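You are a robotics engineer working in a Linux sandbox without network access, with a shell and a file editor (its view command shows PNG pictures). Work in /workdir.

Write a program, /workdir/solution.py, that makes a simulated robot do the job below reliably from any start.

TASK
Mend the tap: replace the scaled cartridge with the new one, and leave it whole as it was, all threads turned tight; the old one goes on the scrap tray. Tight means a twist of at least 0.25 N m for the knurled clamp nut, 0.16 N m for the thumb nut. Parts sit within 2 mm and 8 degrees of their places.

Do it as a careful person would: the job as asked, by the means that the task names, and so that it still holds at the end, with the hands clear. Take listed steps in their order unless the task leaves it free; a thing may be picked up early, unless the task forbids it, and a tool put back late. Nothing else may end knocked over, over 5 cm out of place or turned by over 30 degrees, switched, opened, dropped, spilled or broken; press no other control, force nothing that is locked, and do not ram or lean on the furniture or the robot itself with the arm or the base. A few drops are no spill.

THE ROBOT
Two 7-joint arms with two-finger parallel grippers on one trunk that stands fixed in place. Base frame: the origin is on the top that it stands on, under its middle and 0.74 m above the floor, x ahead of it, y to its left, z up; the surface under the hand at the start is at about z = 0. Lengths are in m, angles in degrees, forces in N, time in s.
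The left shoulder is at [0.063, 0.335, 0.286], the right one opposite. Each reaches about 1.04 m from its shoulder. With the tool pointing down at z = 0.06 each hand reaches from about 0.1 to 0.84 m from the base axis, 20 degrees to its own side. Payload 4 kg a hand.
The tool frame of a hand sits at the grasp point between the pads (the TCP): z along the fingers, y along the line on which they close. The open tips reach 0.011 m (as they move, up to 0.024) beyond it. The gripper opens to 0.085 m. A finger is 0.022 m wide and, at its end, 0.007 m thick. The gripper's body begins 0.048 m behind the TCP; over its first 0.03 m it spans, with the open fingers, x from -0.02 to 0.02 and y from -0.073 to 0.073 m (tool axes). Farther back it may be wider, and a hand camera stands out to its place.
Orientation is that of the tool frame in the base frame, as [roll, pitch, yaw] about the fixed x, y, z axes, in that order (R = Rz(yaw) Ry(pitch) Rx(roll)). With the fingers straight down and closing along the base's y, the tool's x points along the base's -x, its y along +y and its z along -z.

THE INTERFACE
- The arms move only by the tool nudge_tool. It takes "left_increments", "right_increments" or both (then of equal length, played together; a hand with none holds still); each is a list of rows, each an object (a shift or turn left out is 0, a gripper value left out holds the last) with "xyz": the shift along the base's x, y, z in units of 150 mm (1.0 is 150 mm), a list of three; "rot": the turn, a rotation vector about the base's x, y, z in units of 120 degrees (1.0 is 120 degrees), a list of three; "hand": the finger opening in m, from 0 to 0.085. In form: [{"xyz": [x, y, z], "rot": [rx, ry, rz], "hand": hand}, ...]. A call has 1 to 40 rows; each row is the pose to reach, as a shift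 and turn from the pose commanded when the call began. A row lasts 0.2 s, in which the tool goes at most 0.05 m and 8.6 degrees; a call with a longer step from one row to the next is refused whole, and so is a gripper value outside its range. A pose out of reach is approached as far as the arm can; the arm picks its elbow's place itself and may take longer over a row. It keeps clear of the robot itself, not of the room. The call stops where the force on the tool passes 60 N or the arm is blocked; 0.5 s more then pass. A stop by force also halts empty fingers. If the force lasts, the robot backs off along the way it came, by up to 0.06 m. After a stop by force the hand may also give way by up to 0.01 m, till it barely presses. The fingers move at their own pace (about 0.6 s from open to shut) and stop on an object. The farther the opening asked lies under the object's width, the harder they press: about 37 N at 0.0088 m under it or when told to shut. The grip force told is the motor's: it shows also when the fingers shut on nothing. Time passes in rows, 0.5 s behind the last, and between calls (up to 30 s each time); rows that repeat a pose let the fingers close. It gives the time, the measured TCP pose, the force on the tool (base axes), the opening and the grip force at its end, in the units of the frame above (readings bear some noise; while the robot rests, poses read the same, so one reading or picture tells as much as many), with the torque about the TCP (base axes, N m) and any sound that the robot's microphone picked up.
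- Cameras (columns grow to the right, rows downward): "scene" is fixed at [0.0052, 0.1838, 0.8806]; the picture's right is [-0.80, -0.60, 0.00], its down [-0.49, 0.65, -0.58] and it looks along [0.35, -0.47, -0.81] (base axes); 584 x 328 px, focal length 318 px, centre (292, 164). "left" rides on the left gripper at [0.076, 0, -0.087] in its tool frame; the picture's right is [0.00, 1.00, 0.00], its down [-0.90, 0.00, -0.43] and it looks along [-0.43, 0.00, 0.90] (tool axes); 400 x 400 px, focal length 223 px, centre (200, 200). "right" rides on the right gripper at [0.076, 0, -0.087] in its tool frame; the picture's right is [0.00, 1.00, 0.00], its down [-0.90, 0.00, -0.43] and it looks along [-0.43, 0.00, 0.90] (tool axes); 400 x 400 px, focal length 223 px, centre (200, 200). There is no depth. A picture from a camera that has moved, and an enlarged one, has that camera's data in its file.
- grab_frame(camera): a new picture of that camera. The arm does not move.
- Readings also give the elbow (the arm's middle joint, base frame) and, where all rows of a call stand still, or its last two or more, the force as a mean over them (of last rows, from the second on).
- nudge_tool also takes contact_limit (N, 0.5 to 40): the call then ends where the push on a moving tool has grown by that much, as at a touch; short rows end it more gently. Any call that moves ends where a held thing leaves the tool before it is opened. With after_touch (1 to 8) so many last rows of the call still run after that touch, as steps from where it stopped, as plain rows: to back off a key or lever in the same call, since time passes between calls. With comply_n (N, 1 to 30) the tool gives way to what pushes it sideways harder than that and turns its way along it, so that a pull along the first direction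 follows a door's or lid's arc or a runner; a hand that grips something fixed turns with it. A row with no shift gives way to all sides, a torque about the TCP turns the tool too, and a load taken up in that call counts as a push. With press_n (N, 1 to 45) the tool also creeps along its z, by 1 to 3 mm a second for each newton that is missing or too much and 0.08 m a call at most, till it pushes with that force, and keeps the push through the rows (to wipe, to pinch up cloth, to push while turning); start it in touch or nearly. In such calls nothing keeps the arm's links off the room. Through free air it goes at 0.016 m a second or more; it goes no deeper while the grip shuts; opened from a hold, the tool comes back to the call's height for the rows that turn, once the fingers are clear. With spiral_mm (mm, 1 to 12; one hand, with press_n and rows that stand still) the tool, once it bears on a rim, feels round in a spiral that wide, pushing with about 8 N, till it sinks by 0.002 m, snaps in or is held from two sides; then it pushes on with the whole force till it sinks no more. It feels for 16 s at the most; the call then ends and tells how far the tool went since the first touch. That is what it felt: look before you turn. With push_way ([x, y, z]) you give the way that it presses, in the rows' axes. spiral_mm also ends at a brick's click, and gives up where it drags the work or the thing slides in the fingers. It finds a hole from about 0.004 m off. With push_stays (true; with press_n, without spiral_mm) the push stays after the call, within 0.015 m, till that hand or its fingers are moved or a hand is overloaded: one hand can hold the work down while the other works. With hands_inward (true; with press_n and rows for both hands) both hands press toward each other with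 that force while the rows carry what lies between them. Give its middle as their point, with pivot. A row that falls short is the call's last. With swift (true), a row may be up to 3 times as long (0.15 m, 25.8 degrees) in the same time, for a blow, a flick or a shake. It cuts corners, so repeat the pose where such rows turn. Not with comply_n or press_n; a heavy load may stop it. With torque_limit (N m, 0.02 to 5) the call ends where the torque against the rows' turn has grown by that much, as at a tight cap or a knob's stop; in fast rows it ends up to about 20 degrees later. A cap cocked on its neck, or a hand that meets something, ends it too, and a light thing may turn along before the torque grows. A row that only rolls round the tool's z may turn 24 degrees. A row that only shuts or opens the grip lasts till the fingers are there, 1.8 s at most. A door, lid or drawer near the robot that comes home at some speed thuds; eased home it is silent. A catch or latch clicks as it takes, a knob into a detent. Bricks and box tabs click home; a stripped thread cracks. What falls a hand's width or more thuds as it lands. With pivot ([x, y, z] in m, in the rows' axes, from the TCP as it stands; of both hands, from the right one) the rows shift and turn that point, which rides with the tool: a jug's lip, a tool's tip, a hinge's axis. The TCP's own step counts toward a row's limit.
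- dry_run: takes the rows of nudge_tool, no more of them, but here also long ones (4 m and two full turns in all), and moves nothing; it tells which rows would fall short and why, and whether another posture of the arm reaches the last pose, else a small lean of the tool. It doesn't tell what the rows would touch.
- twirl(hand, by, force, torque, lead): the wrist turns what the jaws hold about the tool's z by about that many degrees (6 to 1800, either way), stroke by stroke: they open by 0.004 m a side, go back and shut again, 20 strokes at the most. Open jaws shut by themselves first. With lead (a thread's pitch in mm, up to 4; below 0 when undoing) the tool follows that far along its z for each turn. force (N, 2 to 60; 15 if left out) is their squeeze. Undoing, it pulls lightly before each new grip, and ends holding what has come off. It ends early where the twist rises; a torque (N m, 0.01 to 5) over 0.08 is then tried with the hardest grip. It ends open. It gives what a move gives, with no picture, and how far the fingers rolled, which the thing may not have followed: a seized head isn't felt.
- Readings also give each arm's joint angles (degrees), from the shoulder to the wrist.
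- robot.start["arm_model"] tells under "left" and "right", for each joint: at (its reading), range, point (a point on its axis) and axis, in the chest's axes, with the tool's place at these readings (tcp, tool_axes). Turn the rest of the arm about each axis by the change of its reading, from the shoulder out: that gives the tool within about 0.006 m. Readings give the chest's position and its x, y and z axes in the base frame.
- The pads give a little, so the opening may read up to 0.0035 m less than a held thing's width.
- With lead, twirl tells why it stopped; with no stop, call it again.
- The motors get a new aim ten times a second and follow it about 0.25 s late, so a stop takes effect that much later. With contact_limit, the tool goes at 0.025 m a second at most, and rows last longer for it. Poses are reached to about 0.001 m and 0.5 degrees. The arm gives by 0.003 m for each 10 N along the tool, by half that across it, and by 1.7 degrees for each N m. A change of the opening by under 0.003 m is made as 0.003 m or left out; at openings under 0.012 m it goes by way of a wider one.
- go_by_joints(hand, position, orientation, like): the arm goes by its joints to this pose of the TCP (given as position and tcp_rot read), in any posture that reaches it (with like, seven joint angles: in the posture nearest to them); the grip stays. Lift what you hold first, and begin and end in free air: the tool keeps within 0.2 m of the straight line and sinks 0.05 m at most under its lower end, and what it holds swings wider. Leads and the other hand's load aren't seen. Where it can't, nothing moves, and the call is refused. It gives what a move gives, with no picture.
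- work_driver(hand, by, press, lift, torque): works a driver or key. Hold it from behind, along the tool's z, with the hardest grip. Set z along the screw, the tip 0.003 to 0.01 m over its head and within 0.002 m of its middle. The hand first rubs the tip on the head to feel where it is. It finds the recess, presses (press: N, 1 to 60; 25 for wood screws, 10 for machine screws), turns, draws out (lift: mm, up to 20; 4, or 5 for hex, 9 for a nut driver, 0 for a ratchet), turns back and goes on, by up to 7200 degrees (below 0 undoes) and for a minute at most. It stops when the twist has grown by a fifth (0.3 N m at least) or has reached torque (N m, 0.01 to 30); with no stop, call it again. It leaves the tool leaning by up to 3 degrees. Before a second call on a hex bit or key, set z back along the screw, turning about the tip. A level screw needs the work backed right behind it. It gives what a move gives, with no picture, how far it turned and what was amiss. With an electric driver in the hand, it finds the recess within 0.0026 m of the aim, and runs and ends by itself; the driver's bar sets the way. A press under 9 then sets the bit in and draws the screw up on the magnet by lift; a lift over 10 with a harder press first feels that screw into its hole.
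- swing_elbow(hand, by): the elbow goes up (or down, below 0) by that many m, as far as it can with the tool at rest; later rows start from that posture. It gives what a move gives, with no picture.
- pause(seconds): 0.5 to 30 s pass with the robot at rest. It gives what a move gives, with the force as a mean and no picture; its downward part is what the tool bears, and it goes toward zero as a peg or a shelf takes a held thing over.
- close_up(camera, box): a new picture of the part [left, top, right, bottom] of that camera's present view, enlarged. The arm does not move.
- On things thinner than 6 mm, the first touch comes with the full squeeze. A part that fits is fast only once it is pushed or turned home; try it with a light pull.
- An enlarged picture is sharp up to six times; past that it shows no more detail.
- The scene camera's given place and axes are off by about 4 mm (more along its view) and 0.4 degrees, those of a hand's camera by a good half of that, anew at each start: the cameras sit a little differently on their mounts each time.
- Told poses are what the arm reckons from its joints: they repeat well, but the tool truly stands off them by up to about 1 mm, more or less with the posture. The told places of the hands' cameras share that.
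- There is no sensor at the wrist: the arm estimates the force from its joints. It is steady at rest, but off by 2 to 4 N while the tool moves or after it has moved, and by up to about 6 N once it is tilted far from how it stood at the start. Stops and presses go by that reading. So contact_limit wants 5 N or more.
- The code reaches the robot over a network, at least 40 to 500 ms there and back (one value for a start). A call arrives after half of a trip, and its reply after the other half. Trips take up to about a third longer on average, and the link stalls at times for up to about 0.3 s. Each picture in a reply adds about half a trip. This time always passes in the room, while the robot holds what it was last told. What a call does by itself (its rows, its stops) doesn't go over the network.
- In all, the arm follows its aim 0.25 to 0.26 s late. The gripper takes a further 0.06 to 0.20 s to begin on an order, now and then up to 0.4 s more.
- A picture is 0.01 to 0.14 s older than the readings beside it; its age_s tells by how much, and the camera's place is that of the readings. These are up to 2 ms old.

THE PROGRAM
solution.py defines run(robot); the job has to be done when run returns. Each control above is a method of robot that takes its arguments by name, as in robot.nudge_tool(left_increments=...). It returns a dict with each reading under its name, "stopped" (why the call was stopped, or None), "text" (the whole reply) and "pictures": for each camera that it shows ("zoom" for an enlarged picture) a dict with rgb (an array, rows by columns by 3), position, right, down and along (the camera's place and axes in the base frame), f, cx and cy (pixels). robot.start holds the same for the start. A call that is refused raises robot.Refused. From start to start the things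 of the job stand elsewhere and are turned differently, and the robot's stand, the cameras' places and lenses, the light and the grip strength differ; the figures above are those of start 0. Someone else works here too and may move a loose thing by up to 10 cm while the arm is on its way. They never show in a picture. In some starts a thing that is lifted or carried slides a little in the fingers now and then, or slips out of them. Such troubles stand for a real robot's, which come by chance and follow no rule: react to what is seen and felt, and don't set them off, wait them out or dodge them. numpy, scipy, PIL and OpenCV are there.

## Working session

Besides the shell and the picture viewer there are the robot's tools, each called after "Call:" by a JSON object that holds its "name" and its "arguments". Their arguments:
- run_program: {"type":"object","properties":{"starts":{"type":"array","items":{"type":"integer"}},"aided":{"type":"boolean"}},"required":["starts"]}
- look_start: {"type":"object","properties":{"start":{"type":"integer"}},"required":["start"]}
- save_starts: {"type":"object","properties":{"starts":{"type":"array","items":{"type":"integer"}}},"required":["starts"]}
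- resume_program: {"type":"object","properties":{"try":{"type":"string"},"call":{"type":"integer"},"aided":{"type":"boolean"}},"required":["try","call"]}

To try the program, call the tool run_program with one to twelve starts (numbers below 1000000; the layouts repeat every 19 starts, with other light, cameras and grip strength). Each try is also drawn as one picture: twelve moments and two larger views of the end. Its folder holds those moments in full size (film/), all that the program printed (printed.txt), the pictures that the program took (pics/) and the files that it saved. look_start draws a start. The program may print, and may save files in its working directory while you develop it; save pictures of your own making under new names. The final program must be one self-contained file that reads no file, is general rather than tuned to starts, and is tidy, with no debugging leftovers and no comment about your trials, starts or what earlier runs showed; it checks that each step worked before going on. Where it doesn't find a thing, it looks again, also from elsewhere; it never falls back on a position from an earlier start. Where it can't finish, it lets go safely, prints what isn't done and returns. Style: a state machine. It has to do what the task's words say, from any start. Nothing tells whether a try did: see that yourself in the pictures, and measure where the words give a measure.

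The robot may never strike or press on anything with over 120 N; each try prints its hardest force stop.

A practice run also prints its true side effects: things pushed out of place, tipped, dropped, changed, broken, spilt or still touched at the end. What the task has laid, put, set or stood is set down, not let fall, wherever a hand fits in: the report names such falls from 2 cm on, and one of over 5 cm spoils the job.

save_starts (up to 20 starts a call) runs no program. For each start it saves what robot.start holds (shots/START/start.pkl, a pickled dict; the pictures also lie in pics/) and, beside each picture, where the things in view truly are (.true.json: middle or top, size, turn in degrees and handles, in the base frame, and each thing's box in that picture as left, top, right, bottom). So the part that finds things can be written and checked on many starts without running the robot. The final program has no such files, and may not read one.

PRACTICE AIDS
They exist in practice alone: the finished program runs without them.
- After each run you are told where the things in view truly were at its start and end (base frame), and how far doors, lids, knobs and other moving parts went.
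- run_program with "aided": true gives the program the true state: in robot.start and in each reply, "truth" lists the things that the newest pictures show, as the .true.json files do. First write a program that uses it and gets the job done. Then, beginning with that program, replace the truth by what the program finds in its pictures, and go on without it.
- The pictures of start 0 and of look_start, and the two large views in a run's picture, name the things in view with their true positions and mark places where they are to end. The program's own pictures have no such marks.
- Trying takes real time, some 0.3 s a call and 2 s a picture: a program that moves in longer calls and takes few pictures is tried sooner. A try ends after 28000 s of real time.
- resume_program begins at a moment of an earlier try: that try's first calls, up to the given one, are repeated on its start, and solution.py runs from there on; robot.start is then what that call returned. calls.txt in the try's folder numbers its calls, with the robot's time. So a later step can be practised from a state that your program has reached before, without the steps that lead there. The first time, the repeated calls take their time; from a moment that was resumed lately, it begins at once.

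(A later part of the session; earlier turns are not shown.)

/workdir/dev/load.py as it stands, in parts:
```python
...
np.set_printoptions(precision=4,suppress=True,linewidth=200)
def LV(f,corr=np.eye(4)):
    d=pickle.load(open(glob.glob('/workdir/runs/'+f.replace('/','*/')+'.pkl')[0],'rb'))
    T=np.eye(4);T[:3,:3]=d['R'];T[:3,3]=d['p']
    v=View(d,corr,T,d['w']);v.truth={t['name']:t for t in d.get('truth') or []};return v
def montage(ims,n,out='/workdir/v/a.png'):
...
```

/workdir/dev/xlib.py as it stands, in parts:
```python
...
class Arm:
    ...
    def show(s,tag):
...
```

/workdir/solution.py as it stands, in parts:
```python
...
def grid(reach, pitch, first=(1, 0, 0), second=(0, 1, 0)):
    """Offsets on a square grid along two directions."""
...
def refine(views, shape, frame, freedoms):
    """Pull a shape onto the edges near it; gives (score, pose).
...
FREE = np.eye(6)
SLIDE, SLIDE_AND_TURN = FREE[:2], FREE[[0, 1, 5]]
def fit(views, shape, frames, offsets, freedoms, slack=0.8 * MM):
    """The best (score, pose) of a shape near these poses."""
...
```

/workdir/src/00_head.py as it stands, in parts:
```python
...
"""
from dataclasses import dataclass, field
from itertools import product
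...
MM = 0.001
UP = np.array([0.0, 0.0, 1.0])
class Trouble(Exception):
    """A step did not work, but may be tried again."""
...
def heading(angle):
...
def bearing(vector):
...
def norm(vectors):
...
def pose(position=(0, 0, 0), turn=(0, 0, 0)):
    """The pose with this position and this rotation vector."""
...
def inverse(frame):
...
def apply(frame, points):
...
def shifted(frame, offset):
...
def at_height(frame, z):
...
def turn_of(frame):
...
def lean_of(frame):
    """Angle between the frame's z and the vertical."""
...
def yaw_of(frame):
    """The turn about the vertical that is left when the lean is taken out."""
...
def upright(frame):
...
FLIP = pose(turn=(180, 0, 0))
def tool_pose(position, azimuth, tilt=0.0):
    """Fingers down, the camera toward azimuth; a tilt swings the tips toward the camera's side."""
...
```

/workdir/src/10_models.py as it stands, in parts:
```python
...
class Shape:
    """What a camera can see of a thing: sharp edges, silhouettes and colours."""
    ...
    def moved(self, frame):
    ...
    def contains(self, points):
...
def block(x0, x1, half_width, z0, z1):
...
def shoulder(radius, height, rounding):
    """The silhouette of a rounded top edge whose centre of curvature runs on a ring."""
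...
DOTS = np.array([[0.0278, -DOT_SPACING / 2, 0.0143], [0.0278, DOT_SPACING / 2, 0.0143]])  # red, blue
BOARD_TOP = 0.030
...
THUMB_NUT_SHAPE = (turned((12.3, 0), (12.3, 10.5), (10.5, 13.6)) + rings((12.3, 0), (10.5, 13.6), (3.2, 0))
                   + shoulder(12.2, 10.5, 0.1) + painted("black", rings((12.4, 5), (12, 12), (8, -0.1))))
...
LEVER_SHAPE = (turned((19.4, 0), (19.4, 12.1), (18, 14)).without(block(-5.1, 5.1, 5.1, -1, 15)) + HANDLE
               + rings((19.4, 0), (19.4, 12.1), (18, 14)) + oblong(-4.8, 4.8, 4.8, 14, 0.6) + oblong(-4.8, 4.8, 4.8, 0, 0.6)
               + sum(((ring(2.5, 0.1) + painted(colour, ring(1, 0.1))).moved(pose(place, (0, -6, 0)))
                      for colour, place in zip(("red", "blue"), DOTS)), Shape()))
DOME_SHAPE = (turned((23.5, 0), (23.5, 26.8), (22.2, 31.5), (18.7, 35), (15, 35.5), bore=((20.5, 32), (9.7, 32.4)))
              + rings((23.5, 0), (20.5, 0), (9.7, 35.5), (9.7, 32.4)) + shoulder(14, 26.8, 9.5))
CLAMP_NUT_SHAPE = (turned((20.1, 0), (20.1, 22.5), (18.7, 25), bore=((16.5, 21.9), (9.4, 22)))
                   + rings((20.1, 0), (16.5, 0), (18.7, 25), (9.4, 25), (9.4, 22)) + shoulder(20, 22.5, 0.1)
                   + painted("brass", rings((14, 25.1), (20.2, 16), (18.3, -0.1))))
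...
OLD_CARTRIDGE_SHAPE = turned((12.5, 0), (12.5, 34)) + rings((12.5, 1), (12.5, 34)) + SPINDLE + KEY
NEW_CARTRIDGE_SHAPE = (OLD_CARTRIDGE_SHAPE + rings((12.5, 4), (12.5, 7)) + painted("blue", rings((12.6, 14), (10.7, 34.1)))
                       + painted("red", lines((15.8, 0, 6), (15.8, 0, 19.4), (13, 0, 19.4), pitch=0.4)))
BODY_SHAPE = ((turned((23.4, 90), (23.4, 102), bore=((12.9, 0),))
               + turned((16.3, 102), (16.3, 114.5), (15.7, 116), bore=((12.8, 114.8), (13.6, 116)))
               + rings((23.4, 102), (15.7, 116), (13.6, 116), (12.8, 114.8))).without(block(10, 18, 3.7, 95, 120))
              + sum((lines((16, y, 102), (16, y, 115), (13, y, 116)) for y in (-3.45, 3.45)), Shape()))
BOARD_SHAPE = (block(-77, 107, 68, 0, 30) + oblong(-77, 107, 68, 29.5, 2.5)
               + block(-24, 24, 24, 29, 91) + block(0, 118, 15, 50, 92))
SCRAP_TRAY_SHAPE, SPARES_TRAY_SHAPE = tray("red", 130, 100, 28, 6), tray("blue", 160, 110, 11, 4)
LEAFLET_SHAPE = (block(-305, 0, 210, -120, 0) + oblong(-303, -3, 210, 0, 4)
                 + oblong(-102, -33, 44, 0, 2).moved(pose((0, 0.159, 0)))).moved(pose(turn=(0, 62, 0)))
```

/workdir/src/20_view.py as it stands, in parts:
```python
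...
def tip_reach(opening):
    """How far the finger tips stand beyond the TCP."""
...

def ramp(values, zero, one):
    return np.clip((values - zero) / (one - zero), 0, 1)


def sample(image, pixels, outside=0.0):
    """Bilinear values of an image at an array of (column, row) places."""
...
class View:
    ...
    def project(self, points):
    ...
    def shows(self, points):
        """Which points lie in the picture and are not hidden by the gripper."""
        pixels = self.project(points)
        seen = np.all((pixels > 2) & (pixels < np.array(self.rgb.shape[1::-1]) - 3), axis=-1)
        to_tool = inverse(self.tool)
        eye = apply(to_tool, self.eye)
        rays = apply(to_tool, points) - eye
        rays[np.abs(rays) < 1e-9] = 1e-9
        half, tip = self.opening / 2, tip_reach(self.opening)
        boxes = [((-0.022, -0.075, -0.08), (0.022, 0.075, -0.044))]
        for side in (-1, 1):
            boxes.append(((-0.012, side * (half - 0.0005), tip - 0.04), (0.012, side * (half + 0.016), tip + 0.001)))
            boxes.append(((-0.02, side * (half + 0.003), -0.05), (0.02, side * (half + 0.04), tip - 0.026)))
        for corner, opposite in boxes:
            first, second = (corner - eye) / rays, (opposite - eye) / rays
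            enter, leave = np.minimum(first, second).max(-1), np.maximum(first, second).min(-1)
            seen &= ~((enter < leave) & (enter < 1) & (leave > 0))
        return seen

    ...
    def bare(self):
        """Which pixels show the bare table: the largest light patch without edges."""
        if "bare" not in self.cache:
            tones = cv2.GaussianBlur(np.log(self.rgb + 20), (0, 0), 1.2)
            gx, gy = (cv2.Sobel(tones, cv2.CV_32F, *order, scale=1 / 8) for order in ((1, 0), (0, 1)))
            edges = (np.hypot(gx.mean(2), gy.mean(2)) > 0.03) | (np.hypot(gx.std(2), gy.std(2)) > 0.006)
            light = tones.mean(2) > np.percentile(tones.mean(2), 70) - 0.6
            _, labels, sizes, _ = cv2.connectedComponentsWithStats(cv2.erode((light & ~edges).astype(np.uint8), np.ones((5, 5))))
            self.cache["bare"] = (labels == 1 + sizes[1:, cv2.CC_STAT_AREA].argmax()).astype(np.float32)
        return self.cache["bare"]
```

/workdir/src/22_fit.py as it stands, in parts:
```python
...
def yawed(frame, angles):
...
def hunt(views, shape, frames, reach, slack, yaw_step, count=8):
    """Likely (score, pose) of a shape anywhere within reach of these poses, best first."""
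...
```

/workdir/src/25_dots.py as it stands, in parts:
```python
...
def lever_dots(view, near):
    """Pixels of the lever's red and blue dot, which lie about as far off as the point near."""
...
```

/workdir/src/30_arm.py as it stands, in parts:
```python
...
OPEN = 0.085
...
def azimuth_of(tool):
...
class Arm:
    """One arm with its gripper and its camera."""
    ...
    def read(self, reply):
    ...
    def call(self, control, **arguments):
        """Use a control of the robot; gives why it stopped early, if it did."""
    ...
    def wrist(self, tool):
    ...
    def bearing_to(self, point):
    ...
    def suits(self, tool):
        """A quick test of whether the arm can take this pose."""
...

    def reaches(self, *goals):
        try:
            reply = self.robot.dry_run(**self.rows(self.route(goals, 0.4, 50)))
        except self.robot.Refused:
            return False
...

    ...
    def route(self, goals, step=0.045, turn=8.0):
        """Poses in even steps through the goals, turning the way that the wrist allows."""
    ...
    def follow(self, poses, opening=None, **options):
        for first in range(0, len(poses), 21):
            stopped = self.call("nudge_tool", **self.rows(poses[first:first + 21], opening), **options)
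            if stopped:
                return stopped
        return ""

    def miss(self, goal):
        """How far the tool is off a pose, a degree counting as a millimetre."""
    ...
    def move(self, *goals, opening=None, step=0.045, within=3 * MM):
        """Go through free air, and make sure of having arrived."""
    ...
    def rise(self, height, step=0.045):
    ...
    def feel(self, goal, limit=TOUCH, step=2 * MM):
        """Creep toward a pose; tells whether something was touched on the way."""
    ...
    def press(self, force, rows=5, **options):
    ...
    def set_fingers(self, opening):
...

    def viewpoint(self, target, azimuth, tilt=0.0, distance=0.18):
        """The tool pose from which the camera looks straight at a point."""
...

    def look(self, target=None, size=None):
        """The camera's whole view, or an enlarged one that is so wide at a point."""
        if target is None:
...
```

View /workdir/v/a.png

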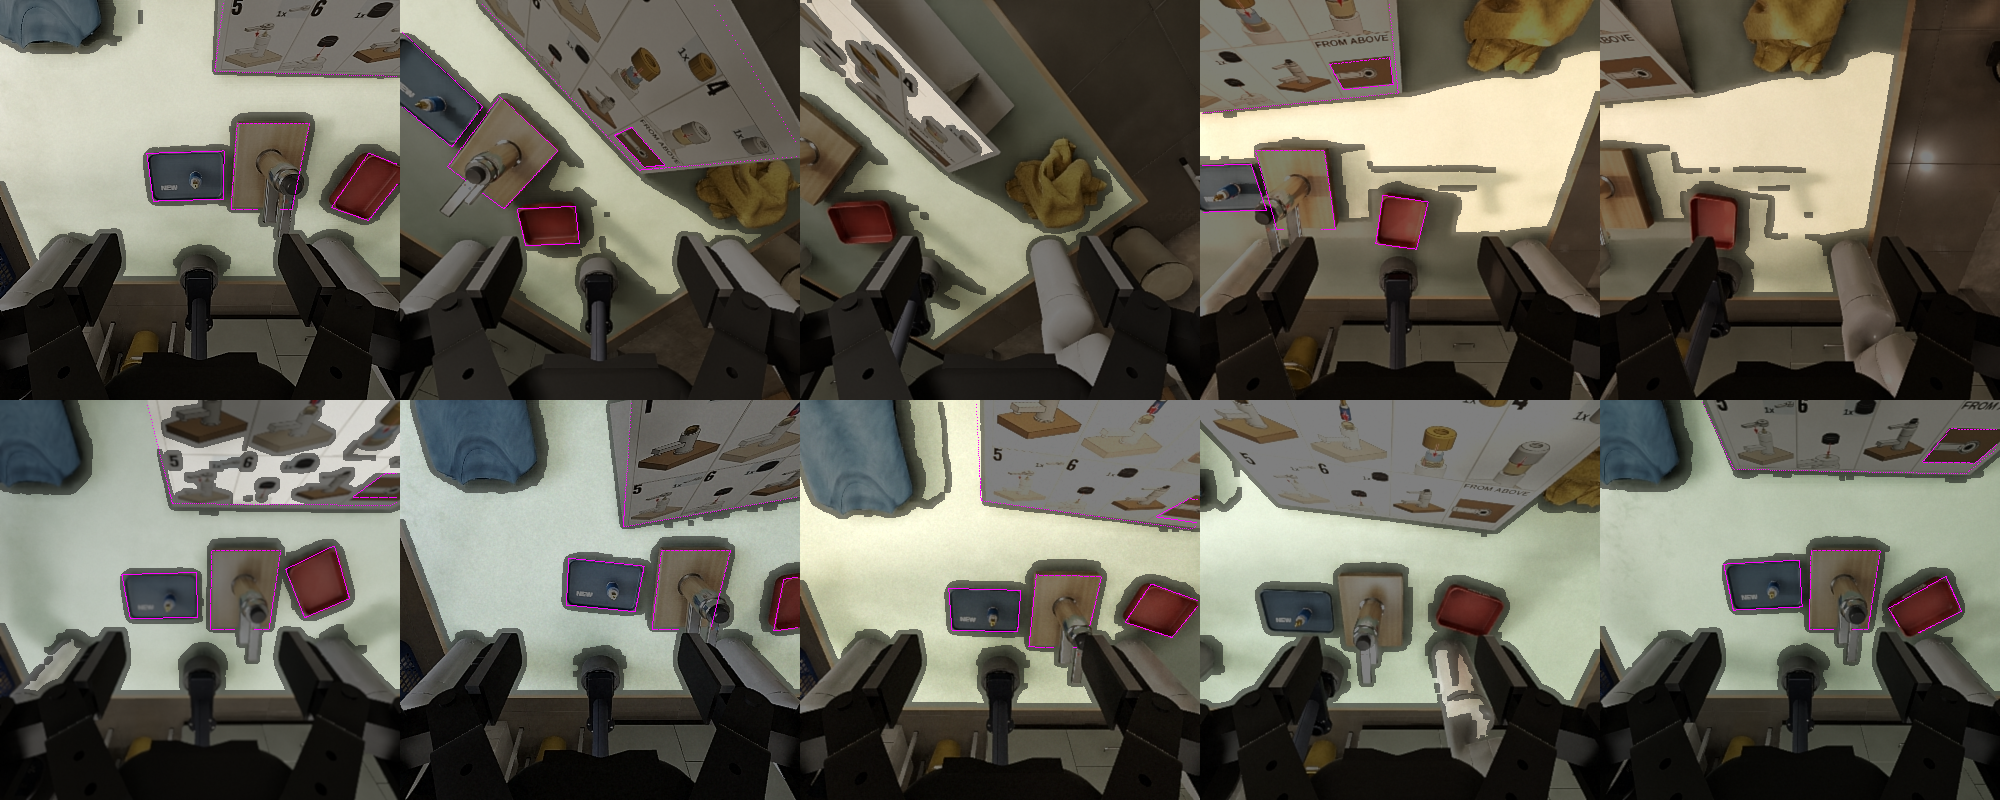

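```bash
cd /workdir && python - <<'EOF'
s=open('src/10_models.py').read().rstrip()+'''


@dataclass(eq=False)
class Part:
    """A part of the tap and how it is handled."""

    name: str
    shape: Shape
    seat: float  # height of its underside when it is home
    ride: float  # how far above its seat it rests until it is screwed or pressed home
    height: float
    width: float  # between the fingers
    grip: tuple  # the lowest place on it that the finger tips may reach
    keyed: bool = False
    pitch: float = 0.0  # of its thread, in mm
    torque: float = 0.0  # to tighten it, in N m
    press_level: float = 0.0  # of a push fit: the height of the face on which it is pressed home
    rest: np.ndarray = field(default_factory=pose)  # its pose when it stands on a flat top

    def middle(self, place):
        return apply(place, (self.grip[0], 0, self.height / 2))


THUMB_NUT = Part("thumb nut", THUMB_NUT_SHAPE, 0.152, 0.003, 0.0136, 0.024, (0, 0, 0.0025), pitch=0.8, torque=0.26)
LEVER = Part("lever", LEVER_SHAPE, 0.138, 0.0, 0.014, 0.018, (0.033, 0, 0.0035), keyed=True,
             rest=pose((0, 0, 0.0031), (0, 10, 0)))
DOME = Part("dome cover", DOME_SHAPE, 0.102, 0.002, 0.0355, 0.0476, (0, 0, 0.011), press_level=0.0355)
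CLAMP_NUT = Part("clamp nut", CLAMP_NUT_SHAPE, 0.108, 0.007, 0.025, 0.040, (0, 0, 0.004), pitch=1.5, torque=0.38)
OLD_CARTRIDGE, NEW_CARTRIDGE = (
    Part(name, shape, 0.096, 0.0, 0.064, 0.025, (0, 0, 0.022), keyed=True, press_level=0.034)
    for name, shape in (("scaled cartridge", OLD_CARTRIDGE_SHAPE), ("new cartridge", NEW_CARTRIDGE_SHAPE)))
COVERS = [CLAMP_NUT, DOME, LEVER, THUMB_NUT]


'''
open('src/10_models.py','w').write(s)

s=open('src/20_view.py').read()
s=s.replace('''def ramp(''','''def gripper_boxes(opening):
    """Opposite corners of the boxes that enclose the fingers and the palm, in the tool frame."""
    half, tip = opening / 2, tip_reach(opening)
    boxes = [((-0.022, -0.075, -0.08), (0.022, 0.075, -0.044))]
    for side in (-1, 1):
        boxes += [((-0.011, side * half, tip - 0.014), (0.011, side * (half + 0.009), tip)),
                  ((-0.011, side * half, tip - 0.04), (0.011, side * (half + 0.016), tip - 0.014)),
                  ((-0.02, side * (half + 0.003), -0.05), (0.02, side * (half + 0.035), tip - 0.034))]
    return np.array(boxes)


def ramp(''')
a=s.index('        half, tip = self.opening / 2'); b=s.index('            first, second = (corner')
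s=s[:a]+'        for corner, opposite in gripper_boxes(self.opening):\n'+s[b:]
s=s.replace('gy.mean(2)) > 0.03)','gy.mean(2)) > 0.04)').replace('gy.std(2)) > 0.006)','gy.std(2)) > 0.007)')
open('src/20_view.py','w').write(s)

s=open('src/25_dots.py').read().rstrip()
s='# ---------------------------------------------------------------- calibrating a hand camera\n\n'+s+'''


def camera_correction(sightings, near):
    """From (view, pixels of the dots): the camera's offset on its mount, the dots' places and the misfit."""
    def misfits(unknowns):
        correction, dots = pose(unknowns[:3] * MM, unknowns[3:6]), unknowns[6:].reshape(2, 3) * MM
        gaps = []
        for view, pixels in sightings:
            local = apply(inverse(view.told @ correction), dots)
            gaps.append((local[:, :2] - (pixels - view.centre) * local[:, 2:] / view.focal) / (0.15 * MM))
        return np.r_[np.ravel(gaps), unknowns[:3] / 4, unknowns[3:6] / 0.4]

    result = least_squares(misfits, np.r_[np.zeros(6), near / MM, near / MM], loss="soft_l1")
    misfit = np.std(result.fun[:-6]) * 0.15 * MM
    return pose(result.x[:3] * MM, result.x[3:6]), result.x[6:].reshape(2, 3) * MM, misfit


'''
open('src/25_dots.py','w').write(s)

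s=open('src/30_arm.py').read()
s=s.replace('''        for first in range(0, len(poses), 21):
            stopped''','''        for first in range(0, len(poses), 21):
            if first and self.miss(poses[first - 1]) > 0.5 * MM:
                if self.miss(poses[first - 1]) > 0.02:
                    return "it fell short"
                poses[first:first + 1] = self.route([poses[first]])
            stopped''')
a=s.index('    def viewpoint'); b=s.index('    def look')
s=s[:a]+'''    def viewpoint(self, target, tool, distance=0.18, slant=25.0):
        """The tool pose, shifted so that the camera sees a point at this angle off the tool's z."""
        angle = np.radians(slant)
        return shifted(tool, target - apply(tool, self.mount[:3, 3] + distance * np.array([-np.sin(angle), 0, np.cos(angle)])))

'''+s[b:]
s=s.replace('''    def reaches(''','''    def drawn_in(self, tool):
        """The pose, shifted toward or away from the shoulder as far as the arm's reach demands."""
        span = self.wrist(tool) - self.shoulder
        limits = np.sqrt(np.maximum(np.square([0.27, 0.71]) - span[2] ** 2, 0.04))
        return shifted(tool, heading(bearing(span)) * (np.clip(norm(span[:2]), *limits) - norm(span[:2])))

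    def reaches(''')
open('src/30_arm.py','w').write(s)
EOF
cat > src/40_bench.py <<'EOF'
# ---------------------------------------------------------------- what stands where

CELL = 0.005
GROUND = np.stack(np.meshgrid(np.arange(0, 0.8, CELL), np.arange(-0.75, 0.75, CELL), [0.0], indexing="ij"), -1)[:, :, 0]
TRUNK_SHAPE = block(-60, 45, 45, 0, 900)
WRIST_BOXES = [((-0.04, -0.04, -0.14), (0.04, 0.04, -0.08)), ((-0.044, -0.044, -0.36), (0.044, 0.044, -0.14)),
               ((0.04, -0.025, -0.125), (0.1, 0.025, -0.075))]


def hand_points(opening, margin):
    """Points that fill the hand and a margin round it, in the tool frame."""
    clouds = []
    for box in np.vstack([gripper_boxes(opening), WRIST_BOXES]):
        low, high = box.min(0) - margin, box.max(0) + margin
        pitch = 0.006 if box[1, 2] > -0.005 else 0.02
        axes = [np.linspace(a, b, int((b - a) / pitch) + 2) for a, b in zip(low, high)]
        clouds.append(np.stack(np.meshgrid(*axes), -1).reshape(-1, 3))
    return np.vstack(clouds)


class Bench:
    """What is known of the table and the things on it."""

    def __init__(self):
        self.tap = None
        self.stack = [OLD_CARTRIDGE] + COVERS  # the parts on the tap, bottom first
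        self.places = {}  # the poses of the parts that lie about
        self.fixtures = {"trunk": (TRUNK_SHAPE, pose())}
        self.bare = np.zeros(GROUND.shape[:2], bool)

    def seat(self, part, raised=0.0):
        return shifted(self.tap, UP * (part.seat + raised))

    def top(self):
        """The middle of what shows of the tap from above."""
        return self.tap[:3, 3] + UP * (0.145 if self.stack else 0.11)

    def top_shape(self):
        return sum((part.shape.moved(pose(UP * part.seat)) for part in self.stack[-3:]), BODY_SHAPE)

    def things(self, but=()):
        """(shape, pose) of everything but these parts; "tap" stands for the tap and all that is on it."""
        things = [thing for name, thing in self.fixtures.items() if name not in but]
        things += [(part.shape, place) for part, place in self.places.items() if part not in but]
        if self.tap is not None and "tap" not in but:
            things += [(BOARD_SHAPE + BODY_SHAPE, self.tap)]
            things += [(part.shape, self.seat(part)) for part in self.stack if part not in but]
        return things

    def blocks(self, points, but=()):
        return any(shape.contains(apply(inverse(frame), points)).any() for shape, frame in self.things(but))

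    def has_room(self, tool, opening, margin, but=()):
        points = apply(tool, hand_points(opening, margin))
        return points[:, 2].min() > -1.5 * margin and not self.blocks(np.maximum(points, (-9, -9, 7 * MM)), but)

    def floor(self, point):
        """The height of the table, tray or board under a point."""
        for height in (BOARD_TOP, 0.006, 0.004):
            if self.blocks(np.array([[point[0], point[1], height - 0.5 * MM]]), list(self.places) + ["leaflet", "trunk"]):
                return height
        return 0.0

    def chart(self, views):
        """Note where these views show bare table, and where they show something else."""
        shown = [view.shows(GROUND) for view in views]
        bare = [seen & (sample(view.bare(), view.project(GROUND)) > 0.5) for view, seen in zip(views, shown)]
        self.bare = np.where(np.any(shown, axis=0), np.any(bare, axis=0), self.bare)

    def elbow_room(self):
        """For each cell of the table, how far it is from anything that is not bare table."""
        free = self.bare.copy()
        for shape, frame in self.things():
            for height in (0.003, 0.01):
                free &= ~shape.contains(apply(inverse(frame), GROUND + UP * height))
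        return ndimage.distance_transform_edt(free).astype(np.float32) * CELL

    def in_scrap_tray(self, part):
        if part not in self.places:
            return False
        middle = apply(inverse(self.fixtures["scrap tray"][1]), part.middle(self.places[part]))
        return bool(np.all(np.abs(middle) < (0.05, 0.035, 0.045)))


EOF
cat > src/50_job.py <<'EOF'
# ---------------------------------------------------------------- seeing and handling

FOUND = 0.38  # the least score of a fit that is believed
MARGINS = (0.012, 0.005, 0.001)
ROLLS = sorted(range(-140, 141, 20), key=abs)
PAD = 0.008  # from the finger tips to the middle of the grip
SPARE = 0.016  # how much wider than a part the fingers open


def grasp_pose(part, place, azimuth, tilt=0.0, floor=0.0):
    """The tool pose that grips a standing part."""
    tool = tool_pose((0, 0, 0), azimuth, tilt)
    lowest = np.maximum(apply(place, part.grip), (-9, -9, floor + 2 * MM))
    middle = lowest + UP * (PAD * np.cos(np.radians(tilt)) + 0.011 * abs(np.sin(np.radians(tilt))))
    return shifted(tool, middle - tool[:3, 2] * (tip_reach(part.width) - PAD))


def squared(part, grip):
    """A part's pose in the tool frame after the flat pads have closed on it."""
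    pitched = pose(turn=(0, -bearing([-grip[2, 2], grip[0, 2]]), 0)) @ FLIP
    spin = yaw_of(inverse(pitched) @ grip)
    return shifted(pitched @ pose(turn=UP * (180 * round(spin / 180) if part is LEVER else spin)), grip[:3, 3] * (1, 0, 1))


class Fitter:
    """The robot's skills: looking for things, and taking them from one place to another."""

    def __init__(self, robot):
        self.arm, self.helper = sorted((Arm(robot, name) for name in ("left", "right")), key=lambda arm: abs(arm.tool[1, 3]))
        self.bench = Bench()
        self.held, self.grip = None, None  # the part in the fingers and its pose in the tool frame
        self.steadying = False

    # ---- getting about

    def travel(self, goal, opening=None, within=3 * MM, arm=None):
        """Go to a pose, passing over whatever is in the way."""
        arm = arm or self.arm
        points = hand_points(max(arm.opening, opening or 0), 0.014)
        if self.held and arm is self.arm:
            load = apply(self.grip, self.held.shape.points[::6])
            points = np.vstack([points] + [load + (x, y, 0.014) for x, y in product((-0.012, 0.012), repeat=2)])
        way = [arm.tool] + arm.route([goal], 0.035)
        heights = []
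        for tool in way:
            while tool[2, 3] < 0.4 and self.bench.blocks(apply(arm.drawn_in(tool), points)):
                tool = shifted(tool, UP * 0.015)
            heights.append(tool[2, 3])
        lifts = np.array(heights) - [tool[2, 3] for tool in way]
        heights = np.maximum(heights, ndimage.maximum_filter1d(np.where(lifts > 0, heights, 0), 3))
        way = [arm.drawn_in(at_height(tool, height)) for tool, height in zip(way, heights)]
        arm.move(*way, goal, opening=opening, within=within)

    def rest(self, arm):
        side = np.sign(arm.shoulder[1])
        goal = tool_pose((0.17, side * 0.64, 0.38), side * 70)
        aside = arm.drawn_in(shifted(arm.tool, (0.38, side * 0.45, 0.38) - arm.tool[:3, 3]))
        if arm.miss(goal) > 0.02:
            roll = np.clip(arm.azimuth - arm.bearing_to(aside[:3, 3]), -130, 130)
            self.travel(tool_pose(aside[:3, 3], arm.bearing_to(aside[:3, 3]) + roll), within=0.02, arm=arm)
            self.travel(goal, OPEN, within=0.02, arm=arm)

    def go_look(self, target, tools, slants=(25,), distances=(0.18, 0.22, 0.27, 0.33), opening=None):
        """Bring the camera before a point, with the tool turned like the first of these poses that will do."""
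        for tool, distance, slant in product(tools, distances, slants):
            goal = self.arm.viewpoint(target, tool, distance, slant)
            if self.arm.suits(goal) and self.bench.has_room(shifted(goal, -UP * 0.02), OPEN, 0.01) and self.arm.reaches(goal):
                return self.travel(goal, opening)
        raise Trouble("there is no place to look from")

    def upright_tools(self, point, rolls=ROLLS, tilts=(0,)):
        return [tool_pose(point, self.arm.bearing_to(point) + roll, tilt) for tilt in tilts for roll in rolls]

    # ---- looking

    def survey(self, ahead=0.36):
        """Whole pictures of the table from three places."""
        views = []
        for across in np.sign(self.arm.shoulder[1]) * np.array([0.22, 0.03, -0.16]):
            self.travel(self.arm.drawn_in(tool_pose((ahead, across, 0.37), 0)), None if self.held else OPEN, within=0.02)
            views.append(self.arm.look())
        return views

    def find_fixture(self, name, shape, views, around, reach):
        tiles = grid(reach - 0.1, 0.2) if reach > 0.1 else np.zeros((1, 3))
        frames = [frame for offset in tiles for frame in yawed(at_height(shifted(around, offset), 0), range(0, 180, 12))]
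        score, frame = hunt(views, shape, frames, 0.1, 6 * MM, 12)[0]
        if score > 0.25:
            self.bench.fixtures[name] = shape, frame
        return score > 0.25

    def check_tap(self, wide=True):
        """Locate the tap from where the hand is; tells whether it looks as it should."""
        bench, tap = self.bench, self.bench.tap
        if wide:
            score, board = hunt([self.arm.look()], BOARD_SHAPE, yawed(tap, (-8, -4, 0, 4, 8)), 0.02, 3 * MM, 4, 3)[0]
            if score < 0.25:
                return False
            tap = board
        view = self.arm.look(apply(tap @ inverse(bench.tap), bench.top()), 0.085)
        score, tap = fit([view], bench.top_shape(), [tap], grid(6 * MM, MM), SLIDE)
        if score > 0.3:
            bench.tap = tap
        return score > 0.3

    def locate_tap(self, tools, slants=(25,), opening=None):
        """Locate the tap from close by, and look for it anew if it has been moved."""
        self.go_look(self.bench.top(), tools, slants, opening=opening)
        if not self.check_tap():
            frames = yawed(self.bench.tap, range(-60, 61, 6))
            self.bench.tap = hunt(self.survey(), BOARD_SHAPE, frames, 0.15, 5 * MM, 6)[0][1]
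            self.go_look(self.bench.top(), tools, slants, opening=opening)
            if not self.check_tap():
                raise Trouble("the tap does not look as it should")

    def check_grip(self):
        """See how the held part sits between the fingers."""
        part, tool = self.held, self.arm.tool
        place = tool @ self.grip
        view = self.arm.look(apply(place, UP * part.height / 2), max(0.065, 1.5 * part.height, 1.7 * part.width))
        pivot = pose(UP * (tip_reach(part.width) - PAD))
        frames = [tool @ pivot @ pose(turn=(0, pitch, 0)) @ inverse(pivot) @ self.grip for pitch in range(-30, 31, 5)]
        freedoms = [np.r_[tool[:3, 0], 0, 0, 0], np.r_[tool[:3, 2], 0, 0, 0], np.r_[0, 0, 0, tool[:3, 1]]]
        if part.keyed:
            freedoms += [np.r_[0, 0, 0, place[:3, 2]], np.r_[tool[:3, 1], 0, 0, 0]]
        unmoved = refine([view], part.shape, place, freedoms[1:2] + freedoms[3:])
        slid = fit([view], part.shape, frames, grid(0.014, MM, tool[:3, 0], tool[:3, 2]), freedoms)
        score, place = slid if slid[0] > 1.12 * unmoved[0] else unmoved
        if score > 0.25:
            self.grip = inverse(tool) @ place
        return score > 0.25

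    def two_views(self, target, size):
        views = []
        for rolls in sorted(((70, 40, 100, 10), (-70, -40, -100, -10)), key=lambda r: abs(r[0] - self.arm.roll(self.arm.tool))):
            self.go_look(target, self.upright_tools(target, rolls, (0, 20, 40)))
            views.append(self.arm.look(target, size))
        return views

    def measure(self, part):
        """(score, pose) of the topmost part on the tap, seen from two sides."""
        seat = self.bench.seat(part)
        below = sum((other.shape.moved(pose(UP * other.seat)) for other in self.bench.stack if other is not part), BODY_SHAPE)
        shape = part.shape + Shape(solids=below.moved(pose(-UP * part.seat)).solids)
        views = self.two_views(apply(seat, UP * 0.7 * part.height), 0.085)
        frames = [shifted(seat, UP * raised) for raised in np.arange(0, 0.024, 1.5 * MM)]
        return fit(views, shape, frames, grid(5 * MM, MM), FREE if part.keyed else FREE[:5])

    # ---- choosing grasps and places

    def grasps(self, part, place, tilts):
        floor = self.bench.floor(place[:3, 3])
        if part is LEVER:
            level = turn_of(inverse(upright(place)) @ place)[1] - turn_of(part.rest)[1]
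            return [grasp_pose(part, place, yaw_of(place) + 90 + 90 * side, tilt + side * level, floor)
                    for side in (1, -1) for tilt in tilts]
        return [grasp_pose(part, place, self.arm.bearing_to(place[:3, 3]) + roll, tilt, floor) for tilt in tilts for roll in ROLLS]

    def usable(self, part, tool, margin, but=()):
        """Whether the hand can come down to this pose and open there."""
        above = shifted(tool, UP * 0.05)
        return (self.arm.suits(tool) and self.arm.suits(above)
                and all(self.bench.has_room(shifted(tool, UP * lift), part.width + SPARE, margin, (part, *but)) for lift in (0, 0.025, 0.05))
                and self.arm.reaches(above, tool))

    def first_usable(self, part, tools, but=()):
        return next((tool for margin in MARGINS for tool in tools if self.usable(part, tool, margin, but)), None)

    def standing(self, part, grip, spot, rolls=ROLLS):
        """Tool poses that stand a part with its middle over a spot."""
        tool = pose((-part.grip[0], 0, 0)) @ part.rest @ inverse(grip)
        tool = shifted(tool, UP * max(0, 0.5 * MM - apply(tool, hand_points(part.width, 0))[:, 2].min()))
        return [pose(spot, UP * (self.arm.bearing_to(spot) + roll - azimuth_of(tool))) @ tool for roll in rolls]

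    def scrap_pose(self, grip):
        tray_pose = self.bench.fixtures["scrap tray"][1]
        tools = [tool for x in (0, -0.02, 0.02) for tool in self.standing(OLD_CARTRIDGE, grip, apply(tray_pose, (x, 0, 0.006)), ROLLS[:9])]
        return self.first_usable(OLD_CARTRIDGE, tools)

    def parking_pose(self, part, grip):
        """A tool pose that stands a part on bare table, with room round it and not far from the tap."""
        room = self.bench.elbow_room()
        span = norm((GROUND - self.arm.shoulder)[..., :2])
        cost = norm(GROUND - self.bench.tap[:3, 3]) - 6 * np.minimum(room, 0.085) + 3 * np.maximum(np.abs(span - 0.47) - 0.11, 0)
        cost[room < 0.025] = np.inf
        for _ in range(60):
            spot = GROUND[np.unravel_index(cost.argmin(), cost.shape)]
            if np.isinf(cost.min()):
                break
            cost[norm(GROUND - spot) < 0.02] = np.inf
            for tool in self.standing(part, grip, spot):
                cells = (apply(tool @ grip, part.shape.points) - GROUND[0, 0])[:, 1::-1] / CELL
                if sample(room, cells).min() > 0.012 and self.usable(part, tool, MARGINS[0]):
                    return tool
        return None

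    # ---- gripping and letting go

    def reach_for(self, part, tool):
        """Bring the open fingers down round a part."""
        self.travel(shifted(tool, UP * (part.height - part.grip[2] + 0.02)), part.width + SPARE, within=0.4 * MM)
        if self.arm.feel(tool, step=4 * MM) and self.arm.miss(tool) > 2.5 * MM:
            raise Trouble("the fingers met something on their way down")

    def close_on(self, part, place):
        self.arm.set_fingers(0.0)
        if abs(self.arm.opening - part.width + MM) > 3.5 * MM:
            raise Trouble("the fingers did not close on it")
        self.now_holding(part, place)

    def now_holding(self, part, place):
        self.held, self.grip = part, squared(part, inverse(self.arm.tool) @ place)
        self.arm.least_opening = part.width - 6 * MM
        self.bench.places.pop(part, None)
        if part in self.bench.stack:
            self.bench.stack.remove(part)

    def let_go(self):
        """Open the fingers and lift them off the part; gives where it was left."""
        part, place = self.held, self.arm.tool @ self.grip
        self.held = None
        self.arm.set_fingers(part.width + SPARE)
        self.arm.rise(part.height - part.grip[2] + 0.02, step=0.015)
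        return place

    def set_down(self, tool):
        part = self.held
        self.travel(shifted(tool, UP * 0.04))
        self.arm.move(shifted(tool, UP * 0.012))
        if not self.arm.feel(shifted(tool, -UP * 0.012), step=1.5 * MM):
            raise Trouble("it did not touch down")
        self.bench.places[part] = self.let_go()

    # ---- the helping hand

    def steady_tap(self):
        """The other hand presses the board down, with a finger on either side of the tap's body."""
        helper, tap = self.helper, self.bench.tap
        side = np.sign((helper.shoulder - self.arm.shoulder) @ tap[:3, 1])
        for margin, tilt, angle in product(MARGINS, (-38, -32), (60, 50, 70, 40, 80, 90, 105, 120)):
            azimuth = yaw_of(tap) + side * (180 - angle)
            tool = tool_pose((0, 0, 0), azimuth, tilt)
            tool = shifted(tool, tap[:3, 3] + 0.022 * heading(azimuth) + UP * BOARD_TOP - apply(tool, (0.011, 0, 0.011)))
            poised = shifted(tool, UP * 0.08 + 0.05 * heading(azimuth))
            if (helper.suits(tool) and all(self.bench.has_room(each, OPEN, margin, ["tap"]) for each in (tool, poised))
                    and helper.reaches(poised, tool)):
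                break
        else:
            raise Trouble("the other hand cannot get at the board")
        self.steadying = True
        self.travel(poised, OPEN, arm=helper)
        helper.move(shifted(tool, UP * 0.012), step=0.02)
        if not helper.feel(shifted(tool, -UP * 0.008)) or helper.miss(tool) > 7 * MM:
            raise Trouble("the other hand did not meet the board")
        helper.press(40, push_stays=True)

    def leave_tap(self):
        if self.steadying:
            self.steadying = False
            lifted = shifted(self.helper.tool, UP * 0.025)
            self.helper.move(lifted, shifted(lifted, UP * 0.06 + 0.05 * heading(azimuth_of(lifted))), step=0.02, within=0.025)
            self.rest(self.helper)


# ---------------------------------------------------------------- the job

class Repair(Fitter):
    """The state machine. Each state is a method that gives the state to follow, or None when all is done."""

    def __init__(self, robot):
        super().__init__(robot)
        self.part = None  # the part that the present state deals with
        self.loose = False  # whether the topmost part on the tap has yet to be fastened
        self.missing = {}  # the parts to look for, with where they were last
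        self.failures = Counter()

    def run(self):
        state = self.find_tap
        while state:
            try:
                state = state()
            except Trouble as trouble:
                raise

    def next_step(self):
        stack = self.bench.stack
        wanted = None if OLD_CARTRIDGE in stack else ([NEW_CARTRIDGE] + COVERS + [None])[len(stack)]
        if not self.bench.in_scrap_tray(OLD_CARTRIDGE):
            wanted = None
        if self.held:
            self.part = self.held
            return self.set_on if self.held is wanted else self.put_down
        if self.missing:
            self.part = next(iter(self.missing))
            return self.search
        if OLD_CARTRIDGE in stack:
            self.part = stack[-1]
            return self.take_off
        if self.loose:
            self.part = stack[-1]
            return self.fasten
        self.part = wanted if self.bench.in_scrap_tray(OLD_CARTRIDGE) else OLD_CARTRIDGE
        return self.fetch if self.part else self.inspect

    def find_tap(self):
        self.rest(self.helper)
        views = self.survey()
        frames = [frame for x, y in product((0.2, 0.4, 0.6), (-0.4, -0.2, 0, 0.2, 0.4))
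                  for frame in yawed(pose((x, y, 0)), range(90, 270, 9))]
        score, self.bench.tap = hunt(views, BOARD_SHAPE, frames, 0.1, 6 * MM, 9, 12)[0]
        if score < 0.3:
            raise Trouble("the tap was not found")
        frames = [frame @ pose((-0.22, 0, 0)) for frame in yawed(self.bench.tap, range(-48, 49, 4))]
        score, leaflet = hunt(views, LEAFLET_SHAPE, frames, 0.16, 8 * MM, 4)[0]
        if score > 0.2:
            self.bench.fixtures["leaflet"] = LEAFLET_SHAPE, leaflet
        spans = [abs(norm((self.bench.top() - arm.shoulder)[:2]) - 0.53) for arm in (self.arm, self.helper)]
        if spans[1] < spans[0]:
            self.arm, self.helper = self.helper, self.arm
            self.rest(self.helper)
        return self.calibrate

    def calibrate(self):
        arm, bench = self.arm, self.bench
        near = apply(bench.seat(LEVER), DOTS.mean(0))
        sightings = []
        for roll, tilt, distance in ((130, 0, 0.18), (80, -15, 0.2), (40, 25, 0.27), (0, 0, 0.17), (-30, 25, 0.18), (-80, 0, 0.25), (-130, 0, 0.18)):
            goal = arm.viewpoint(near, tool_pose(near, arm.bearing_to(near) + roll, tilt), distance)
            if arm.suits(goal) and bench.has_room(goal, OPEN, MARGINS[0]) and arm.reaches(goal):
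                self.travel(goal, OPEN)
                view = arm.look(near, 0.07)
                pixels = lever_dots(view, near)
                if pixels is not None:
                    sightings.append((view, pixels))
        if len(sightings) < 4:
            raise Trouble("the dots on the lever were not found")
        correction, dots, misfit = camera_correction(sightings, near)
        if misfit > 0.4 * MM:
            raise Trouble("the views of the lever disagree")
        arm.correction = correction
        bench.tap = shifted(bench.tap, dots.mean(0) - near)
        return self.chart

    def chart(self):
        views = self.survey()
        self.bench.chart(views)
        self.find_fixture("spares tray", SPARES_TRAY_SHAPE, views, self.bench.tap, 0.3)
        if not self.find_fixture("scrap tray", SCRAP_TRAY_SHAPE, views, self.bench.tap, 0.3):
            raise Trouble("the scrap tray was not found")
        self.missing[NEW_CARTRIDGE] = self.bench.fixtures["spares tray"][1][:3, 3]
        return self.next_step

    def search(self):
        part, spot = self.part, self.missing[self.part] * (1, 1, 0)
        self.go_look(spot, self.upright_tools(spot, tilts=(0, 20, 40)), (15,), (0.27, 0.33), OPEN)
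        view = self.arm.look(spot, 0.26)
        frames = yawed(pose(spot + UP * self.bench.floor(spot)) @ part.rest, range(0, 360, 15) if part.keyed else [0])
        for _, place in hunt([view], part.shape, frames, 0.12, 2 * MM, 15)[:1]:
            views = self.two_views(part.middle(place), 0.09)
            score, place = fit(views, part.shape, yawed(place, range(0, 360, 6)), grid(4 * MM, MM), FREE[[0, 1, 2, 5]])
            if score > FOUND:
                self.bench.places[part] = place
                del self.missing[part]
                return self.next_step
        raise Trouble("it was not found")

    def take_off(self):
        part, arm, bench = self.part, self.arm, self.bench
        def choices():
            grasps = self.grasps(part, bench.seat(part), (0,))
            if part.pitch:
                grasps.sort(key=lambda tool: abs(arm.roll(tool) + 80))
            elif part.press_level:
                grasps.sort(key=lambda tool: tool[:3, 0] @ (self.helper.shoulder - arm.shoulder + (0.3, 0, 0)))
            return grasps
        self.locate_tap(choices(), opening=part.width + SPARE)
        if part.press_level:
            self.steady_tap()
            self.check_tap(wide=False)
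        tool = self.first_usable(part, choices(), ["tap"])
        if tool is None:
            raise Trouble("the hand cannot get at it")
        self.reach_for(part, tool)
        if part.pitch:
            self.unscrew(part, tool)
        else:
            self.close_on(part, bench.seat(part))
        arm.rise(0.024, step=2 * MM)
        arm.rise(max(0.172 - part.seat - 0.024, 0.005) if bench.stack else 0.015, step=0.01)
        self.leave_tap()
        return self.next_step

    def unscrew(self, part, tool):
        arm = self.arm
        for _ in range(8):
            stopped = arm.call("twirl", hand=arm.name, by=-540, lead=-part.pitch, force=40)
            if "come off" in stopped:
                return self.now_holding(part, arm.tool @ inverse(tool) @ self.bench.seat(part))
            arm.move(shifted(tool, UP * np.clip(arm.tool[2, 3] - tool[2, 3], 0, part.ride)), within=0.4 * MM)
        raise Trouble("it does not come off its thread")

    def put_down(self):
        part = self.part
        self.check_grip()
        tool = self.scrap_pose(self.grip) if part is OLD_CARTRIDGE else None
        if tool is None:
            tool = self.parking_pose(part, self.grip)
        if tool is None:
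            raise Trouble("there is no room to put it down")
        self.set_down(tool)
        self.check_place(part, [self.arm.tool], (25,))
        return self.next_step

    def check_place(self, part, tools, slants):
        place = self.bench.places[part]
        middle = part.middle(place)
        self.go_look(middle, tools, slants, opening=part.width + SPARE)
        view = self.arm.look(middle, 0.13 if part is LEVER else 0.08)
        place = at_height(upright(place), self.bench.floor(middle)) @ part.rest
        score, place = fit([view], part.shape, yawed(place, range(-8, 9, 4) if part.keyed else [0]), grid(0.012, MM),
                           SLIDE_AND_TURN if part.keyed else SLIDE)
        if score > FOUND:
            self.bench.places[part] = place
        else:
            self.missing[part] = self.bench.places.pop(part)[:3, 3]
        return score > FOUND

    def fetch(self):
        part, bench = self.part, self.bench

        def choose():
            place = bench.places[part]
            for margin, tool in product(MARGINS, self.grasps(part, place, (0, 10, 20, -10, 30, -20, 40))):
                grip = inverse(tool) @ place
                if not self.arm.suits(tool):
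                    continue
                if part is OLD_CARTRIDGE:
                    if self.usable(part, tool, margin) and self.scrap_pose(grip) is not None:
                        return tool
                elif self.mounting_pose(part, grip) is not None and self.usable(part, tool, margin):
                    return tool
            raise Trouble("the hand cannot get at it")

        if self.check_place(part, [choose()], (5, 25)):
            self.reach_for(part, choose())
            self.close_on(part, bench.places[part])
            self.arm.rise(0.04, step=0.015)
        return self.next_step

    def mounting_pose(self, part, grip):
        seat = self.bench.seat(part, part.ride)
        tools = [frame @ inverse(grip) for frame in yawed(seat, [0] if part.keyed else range(0, 360, 20))]
        return self.first_usable(part, sorted(tools, key=lambda tool: abs(self.arm.roll(tool) - 70)), ["tap"])

    def set_on(self):
        part, arm, bench = self.part, self.arm, self.bench
        self.locate_tap([self.mounting_pose(part, self.grip)], (2,))
        self.check_grip()
        tool = self.mounting_pose(part, self.grip)
        clear = (0.166 if bench.stack else 0.124) - part.seat - part.ride
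        self.travel(shifted(tool, UP * (clear + 0.012)))
        arm.move(shifted(tool, UP * clear), within=0.25 * MM)
        arm.feel(shifted(tool, -UP * (part.ride + 3 * MM)))
        if arm.tool[2, 3] - tool[2, 3] > 2.5 * MM:
            arm.press(12, spiral_mm=3)
        if arm.tool[2, 3] - tool[2, 3] > 2.5 * MM:
            raise Trouble("it does not go on")
        self.let_go()
        bench.stack.append(part)
        self.loose = True
        return self.next_step

    def fasten(self):
        part, arm, bench = self.part, self.arm, self.bench
        if part.pitch:
            tool = grasp_pose(part, bench.seat(part), arm.bearing_to(bench.top()) + 80)
            self.reach_for(part, shifted(tool, UP * part.ride))
            for _ in range(6):
                stopped = arm.call("twirl", hand=arm.name, by=540, lead=part.pitch, force=30, torque=part.torque)
                if "torque asked" in stopped:
                    break
                arm.move(shifted(tool, UP * np.clip(arm.tool[2, 3] - tool[2, 3], 0, part.ride)), within=0.4 * MM)
            else:
                raise Trouble("it does not get tight")
            arm.rise(0.05, step=0.015)
        elif part.press_level:
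            tool = tool_pose(apply(bench.seat(part), UP * (part.press_level + tip_reach(0.0205))), azimuth_of(arm.tool))
            self.travel(shifted(tool, UP * 0.05), 0.0205, within=0.3 * MM)
            arm.feel(shifted(tool, -UP * 3 * MM), step=3 * MM)
            arm.press(42)
            arm.rise(0.055, step=0.015)
        score, place = self.measure(part)
        if score < 0.3 or place[2, 3] - bench.seat(part)[2, 3] > 1.5 * MM:
            raise Trouble("it is not home")
        self.loose = False
        return self.next_step

    def inspect(self):
        self.rest(self.arm)


def run(robot):
    Repair(robot).run()
EOF
sed -i 's/^from dataclasses import/from collections import Counter\nfrom dataclasses import/' src/00_head.py
cat > dev/hook.py <<'EOF'


# ======== development hooks
import pickle, sys, time, os, traceback
np.set_printoptions(precision=2, suppress=True, linewidth=200)
_L = open('log.txt', 'w'); _N = [0, 0]; _J = []
def _log(*a): print(*a, file=_L, flush=True)
def _d(T): return '%s y%.1f l%.1f' % ((T[:3, 3] / MM).round(1), yaw_of(T), lean_of(T))
def _g(T): return '%s pitch %.1f spin %.1f' % ((T[:3, 3] / MM).round(2), bearing([-T[2, 2], T[0, 2]]), yaw_of(FLIP @ T))
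class _Robot:
    def __init__(s, r): s.r = r; s.start = r.start; s.Refused = r.Refused; s.t = 0; s.truth = {}
    def __getattr__(s, n):
        def f(**k):
            try: r = getattr(s.r, n)(**k)
            except s.Refused as e: _log('   REFUSED', n, e); raise
            _N[0] += 1; s.t = r.get('t', s.t)
            for t in r.get('truth') or []: s.truth[t['name']] = t
            h = k.get('hand') or ('left' if 'left_increments' in k else 'right')
            opt = {a: b for a, b in k.items() if 'increments' not in a and a not in ('hand', 'push_way')}
            if n == 'dry_run':
                if 'fall short' in r['text']: _log('   dry', r['text'][:130])
            elif n not in ('grab_frame', 'close_up') and (opt or r['stopped'] or r.get('heard') or len(k.get(h + '_increments', [])) == 1 and 'hand' in k[h + '_increments'][0]):
                ex = {a: b for a, b in r.items() if not a.startswith(('left_', 'right_', 'chest')) and a not in ('t', 'text', 'stopped', 'pictures', 'truth')}
                _log('  #%d %s %s' % (_N[0], h[0], n[:5]), *opt.items(), np.array(r[h + '_position']) * 1000, 'F', np.array(r[h + '_contact_force']), 'w%.1f' % (r[h + '_opening'] * 1000), (r['stopped'] or '')[:70], str(ex)[:200] if ex else '')
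            return r
        return f
_look = Arm.look
def _l(s, *a, **k):
    v = _look(s, *a, **k); _N[1] += 1; v.n = _N[1]
    pickle.dump(dict(rgb=v.rgb.astype(np.uint8), position=v.told[:3, 3], right=v.told[:3, 0], down=v.told[:3, 1], along=v.told[:3, 2], f=v.focal, cx=v.centre[0] + .5, cy=v.centre[1] + .5, p=v.tool[:3, 3], R=v.tool[:3, :3], w=v.opening, corr=s.correction, truth=list(s.robot.truth.values())), open('p%d.pkl' % _N[1], 'wb'))
    return v
Arm.look = _l
def _wrap(name, show):
    f = globals()[name]
    def g(*a, **k):
        t = time.process_time(); r = f(*a, **k); _log('   ', sys._getframe(1).f_code.co_name, name, show(a, r), '%.1fs' % (time.process_time() - t)); return r
    globals()[name] = g
_wrap('fit', lambda a, r: 'p%s %.2f %s' % ([v.n for v in a[0]], r[0], _d(r[1])))
_wrap('hunt', lambda a, r: 'p%s %.2f %s' % ([v.n for v in a[0]], r[0][0], _d(r[0][1])) if r else '-')
_wrap('camera_correction', lambda a, r: 'n%d %s %s dots %s mis %.2f' % (len(a[0]), r[0][:3, 3] / MM, turn_of(r[0]), r[1].mean(0) / MM, r[2] / MM))
_cg = Fitter.check_grip
def _c(s):
    g = s.grip; r = _cg(s); _log('    grip', _g(g), '->', _g(s.grip), r); return r
Fitter.check_grip = _c
_ti = Trouble.__init__
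def _t(s, *a):
    Exception.__init__(s, *a); j = _J[0]; _log('!! TROUBLE', *a); print('!!', _N[0], _J[1:], j.part and j.part.name, *a)
Trouble.__init__ = _t
_PARTS = {p.name: p for p in COVERS + [OLD_CARTRIDGE, NEW_CARTRIDGE]}
_SH = {k: v for k, v in list(globals().items()) if k.endswith('_SHAPE')}
class _P(pickle.Pickler):
    def persistent_id(s, o):
        if isinstance(o, Part): return o.name
        if isinstance(o, Shape): return next(k for k, v in _SH.items() if v is o)
        if isinstance(o, _Robot): return 'robot'
        if isinstance(o, Arm): return 'arm:' + o.name
        if isinstance(o, Bench): return 'bench'
def _state(name):
    f = getattr(Repair, name)
    def g(s):
        _J[1:] = [name]
        _log('== #%d t%.0f' % (_N[0], s.arm.robot.t), name, s.part.name if s.part else '')
        _P(open('s%d.pkl' % _N[0], 'wb')).dump((name, s.__dict__, s.bench.__dict__, [s.arm.__dict__, s.helper.__dict__]))
        return f(s)
    g.__name__ = name; setattr(Repair, name, g)
for _n in 'find_tap calibrate chart search take_off put_down fetch set_on fasten inspect stand_up turn_over recover give_up review'.split():
    if hasattr(Repair, _n): _state(_n)
RESUME = None
def run(robot):
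    r = _Robot(robot)
    if RESUME:
        import io, base64, zlib
        j = Repair.__new__(Repair); objs = {'robot': r, 'bench': Bench(), 'arm:left': Arm.__new__(Arm), 'arm:right': Arm.__new__(Arm), **_PARTS, **_SH}
        u = pickle.Unpickler(io.BytesIO(zlib.decompress(base64.b64decode(RESUME[1])))); u.persistent_load = objs.get
        name, jd, bd, ad = u.load(); _N[0] = RESUME[0]
        for d in ad: objs['arm:' + d['name']].__dict__.update(d)
        A = Arm; globals()['Arm'] = lambda robot, n: objs['arm:' + n]; j.__init__(r); globals()['Arm'] = A
        j.__dict__.update(jd); j.bench.__dict__.update(bd)
        j.find_tap = getattr(j, name)
    else:
        j = Repair(r)
    _J[:] = [j]
    if 'setup' in globals(): setup(j)
    try: j.run()
    except Exception: print(traceback.format_exc()[-700:]); _log(traceback.format_exc())
    _log('END cpu %.0f' % time.process_time())
EOF
cat > mk.py <<'EOF'
import sys,glob,base64,zlib
s=''.join(open(f).read() for f in sorted(glob.glob('/workdir/src/*.py')))
a=sys.argv[1:]
if a[:1]!=['final']:
    s+=open('/workdir/dev/hook.py').read()
    for x in a:
        if x.endswith('.py'): s+=open(x).read()
    a=[x for x in a if not x.endswith('.py')]
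    if a: s+='\nRESUME=(%s,%r)\n'%(a[1],base64.b64encode(zlib.compress(open('/workdir/runs/%s/s%s.pkl'%tuple(a[:2]),'rb').read())))
compile(s,'s','exec');open('/workdir/solution.py','w').write(s)
EOF
sed -i "s/^def LV(f,corr=np.eye(4)):/def LV(f,corr=None):/; s/v=View(d,corr,T/v=View(d,d.get('corr',np.eye(4)) if corr is None else corr,T/" dev/load.py
python mk.py && python -c "exec(open('dev/load.py').read());print(len(hand_points(0.04,0.014)))"
```

```text
4890
```

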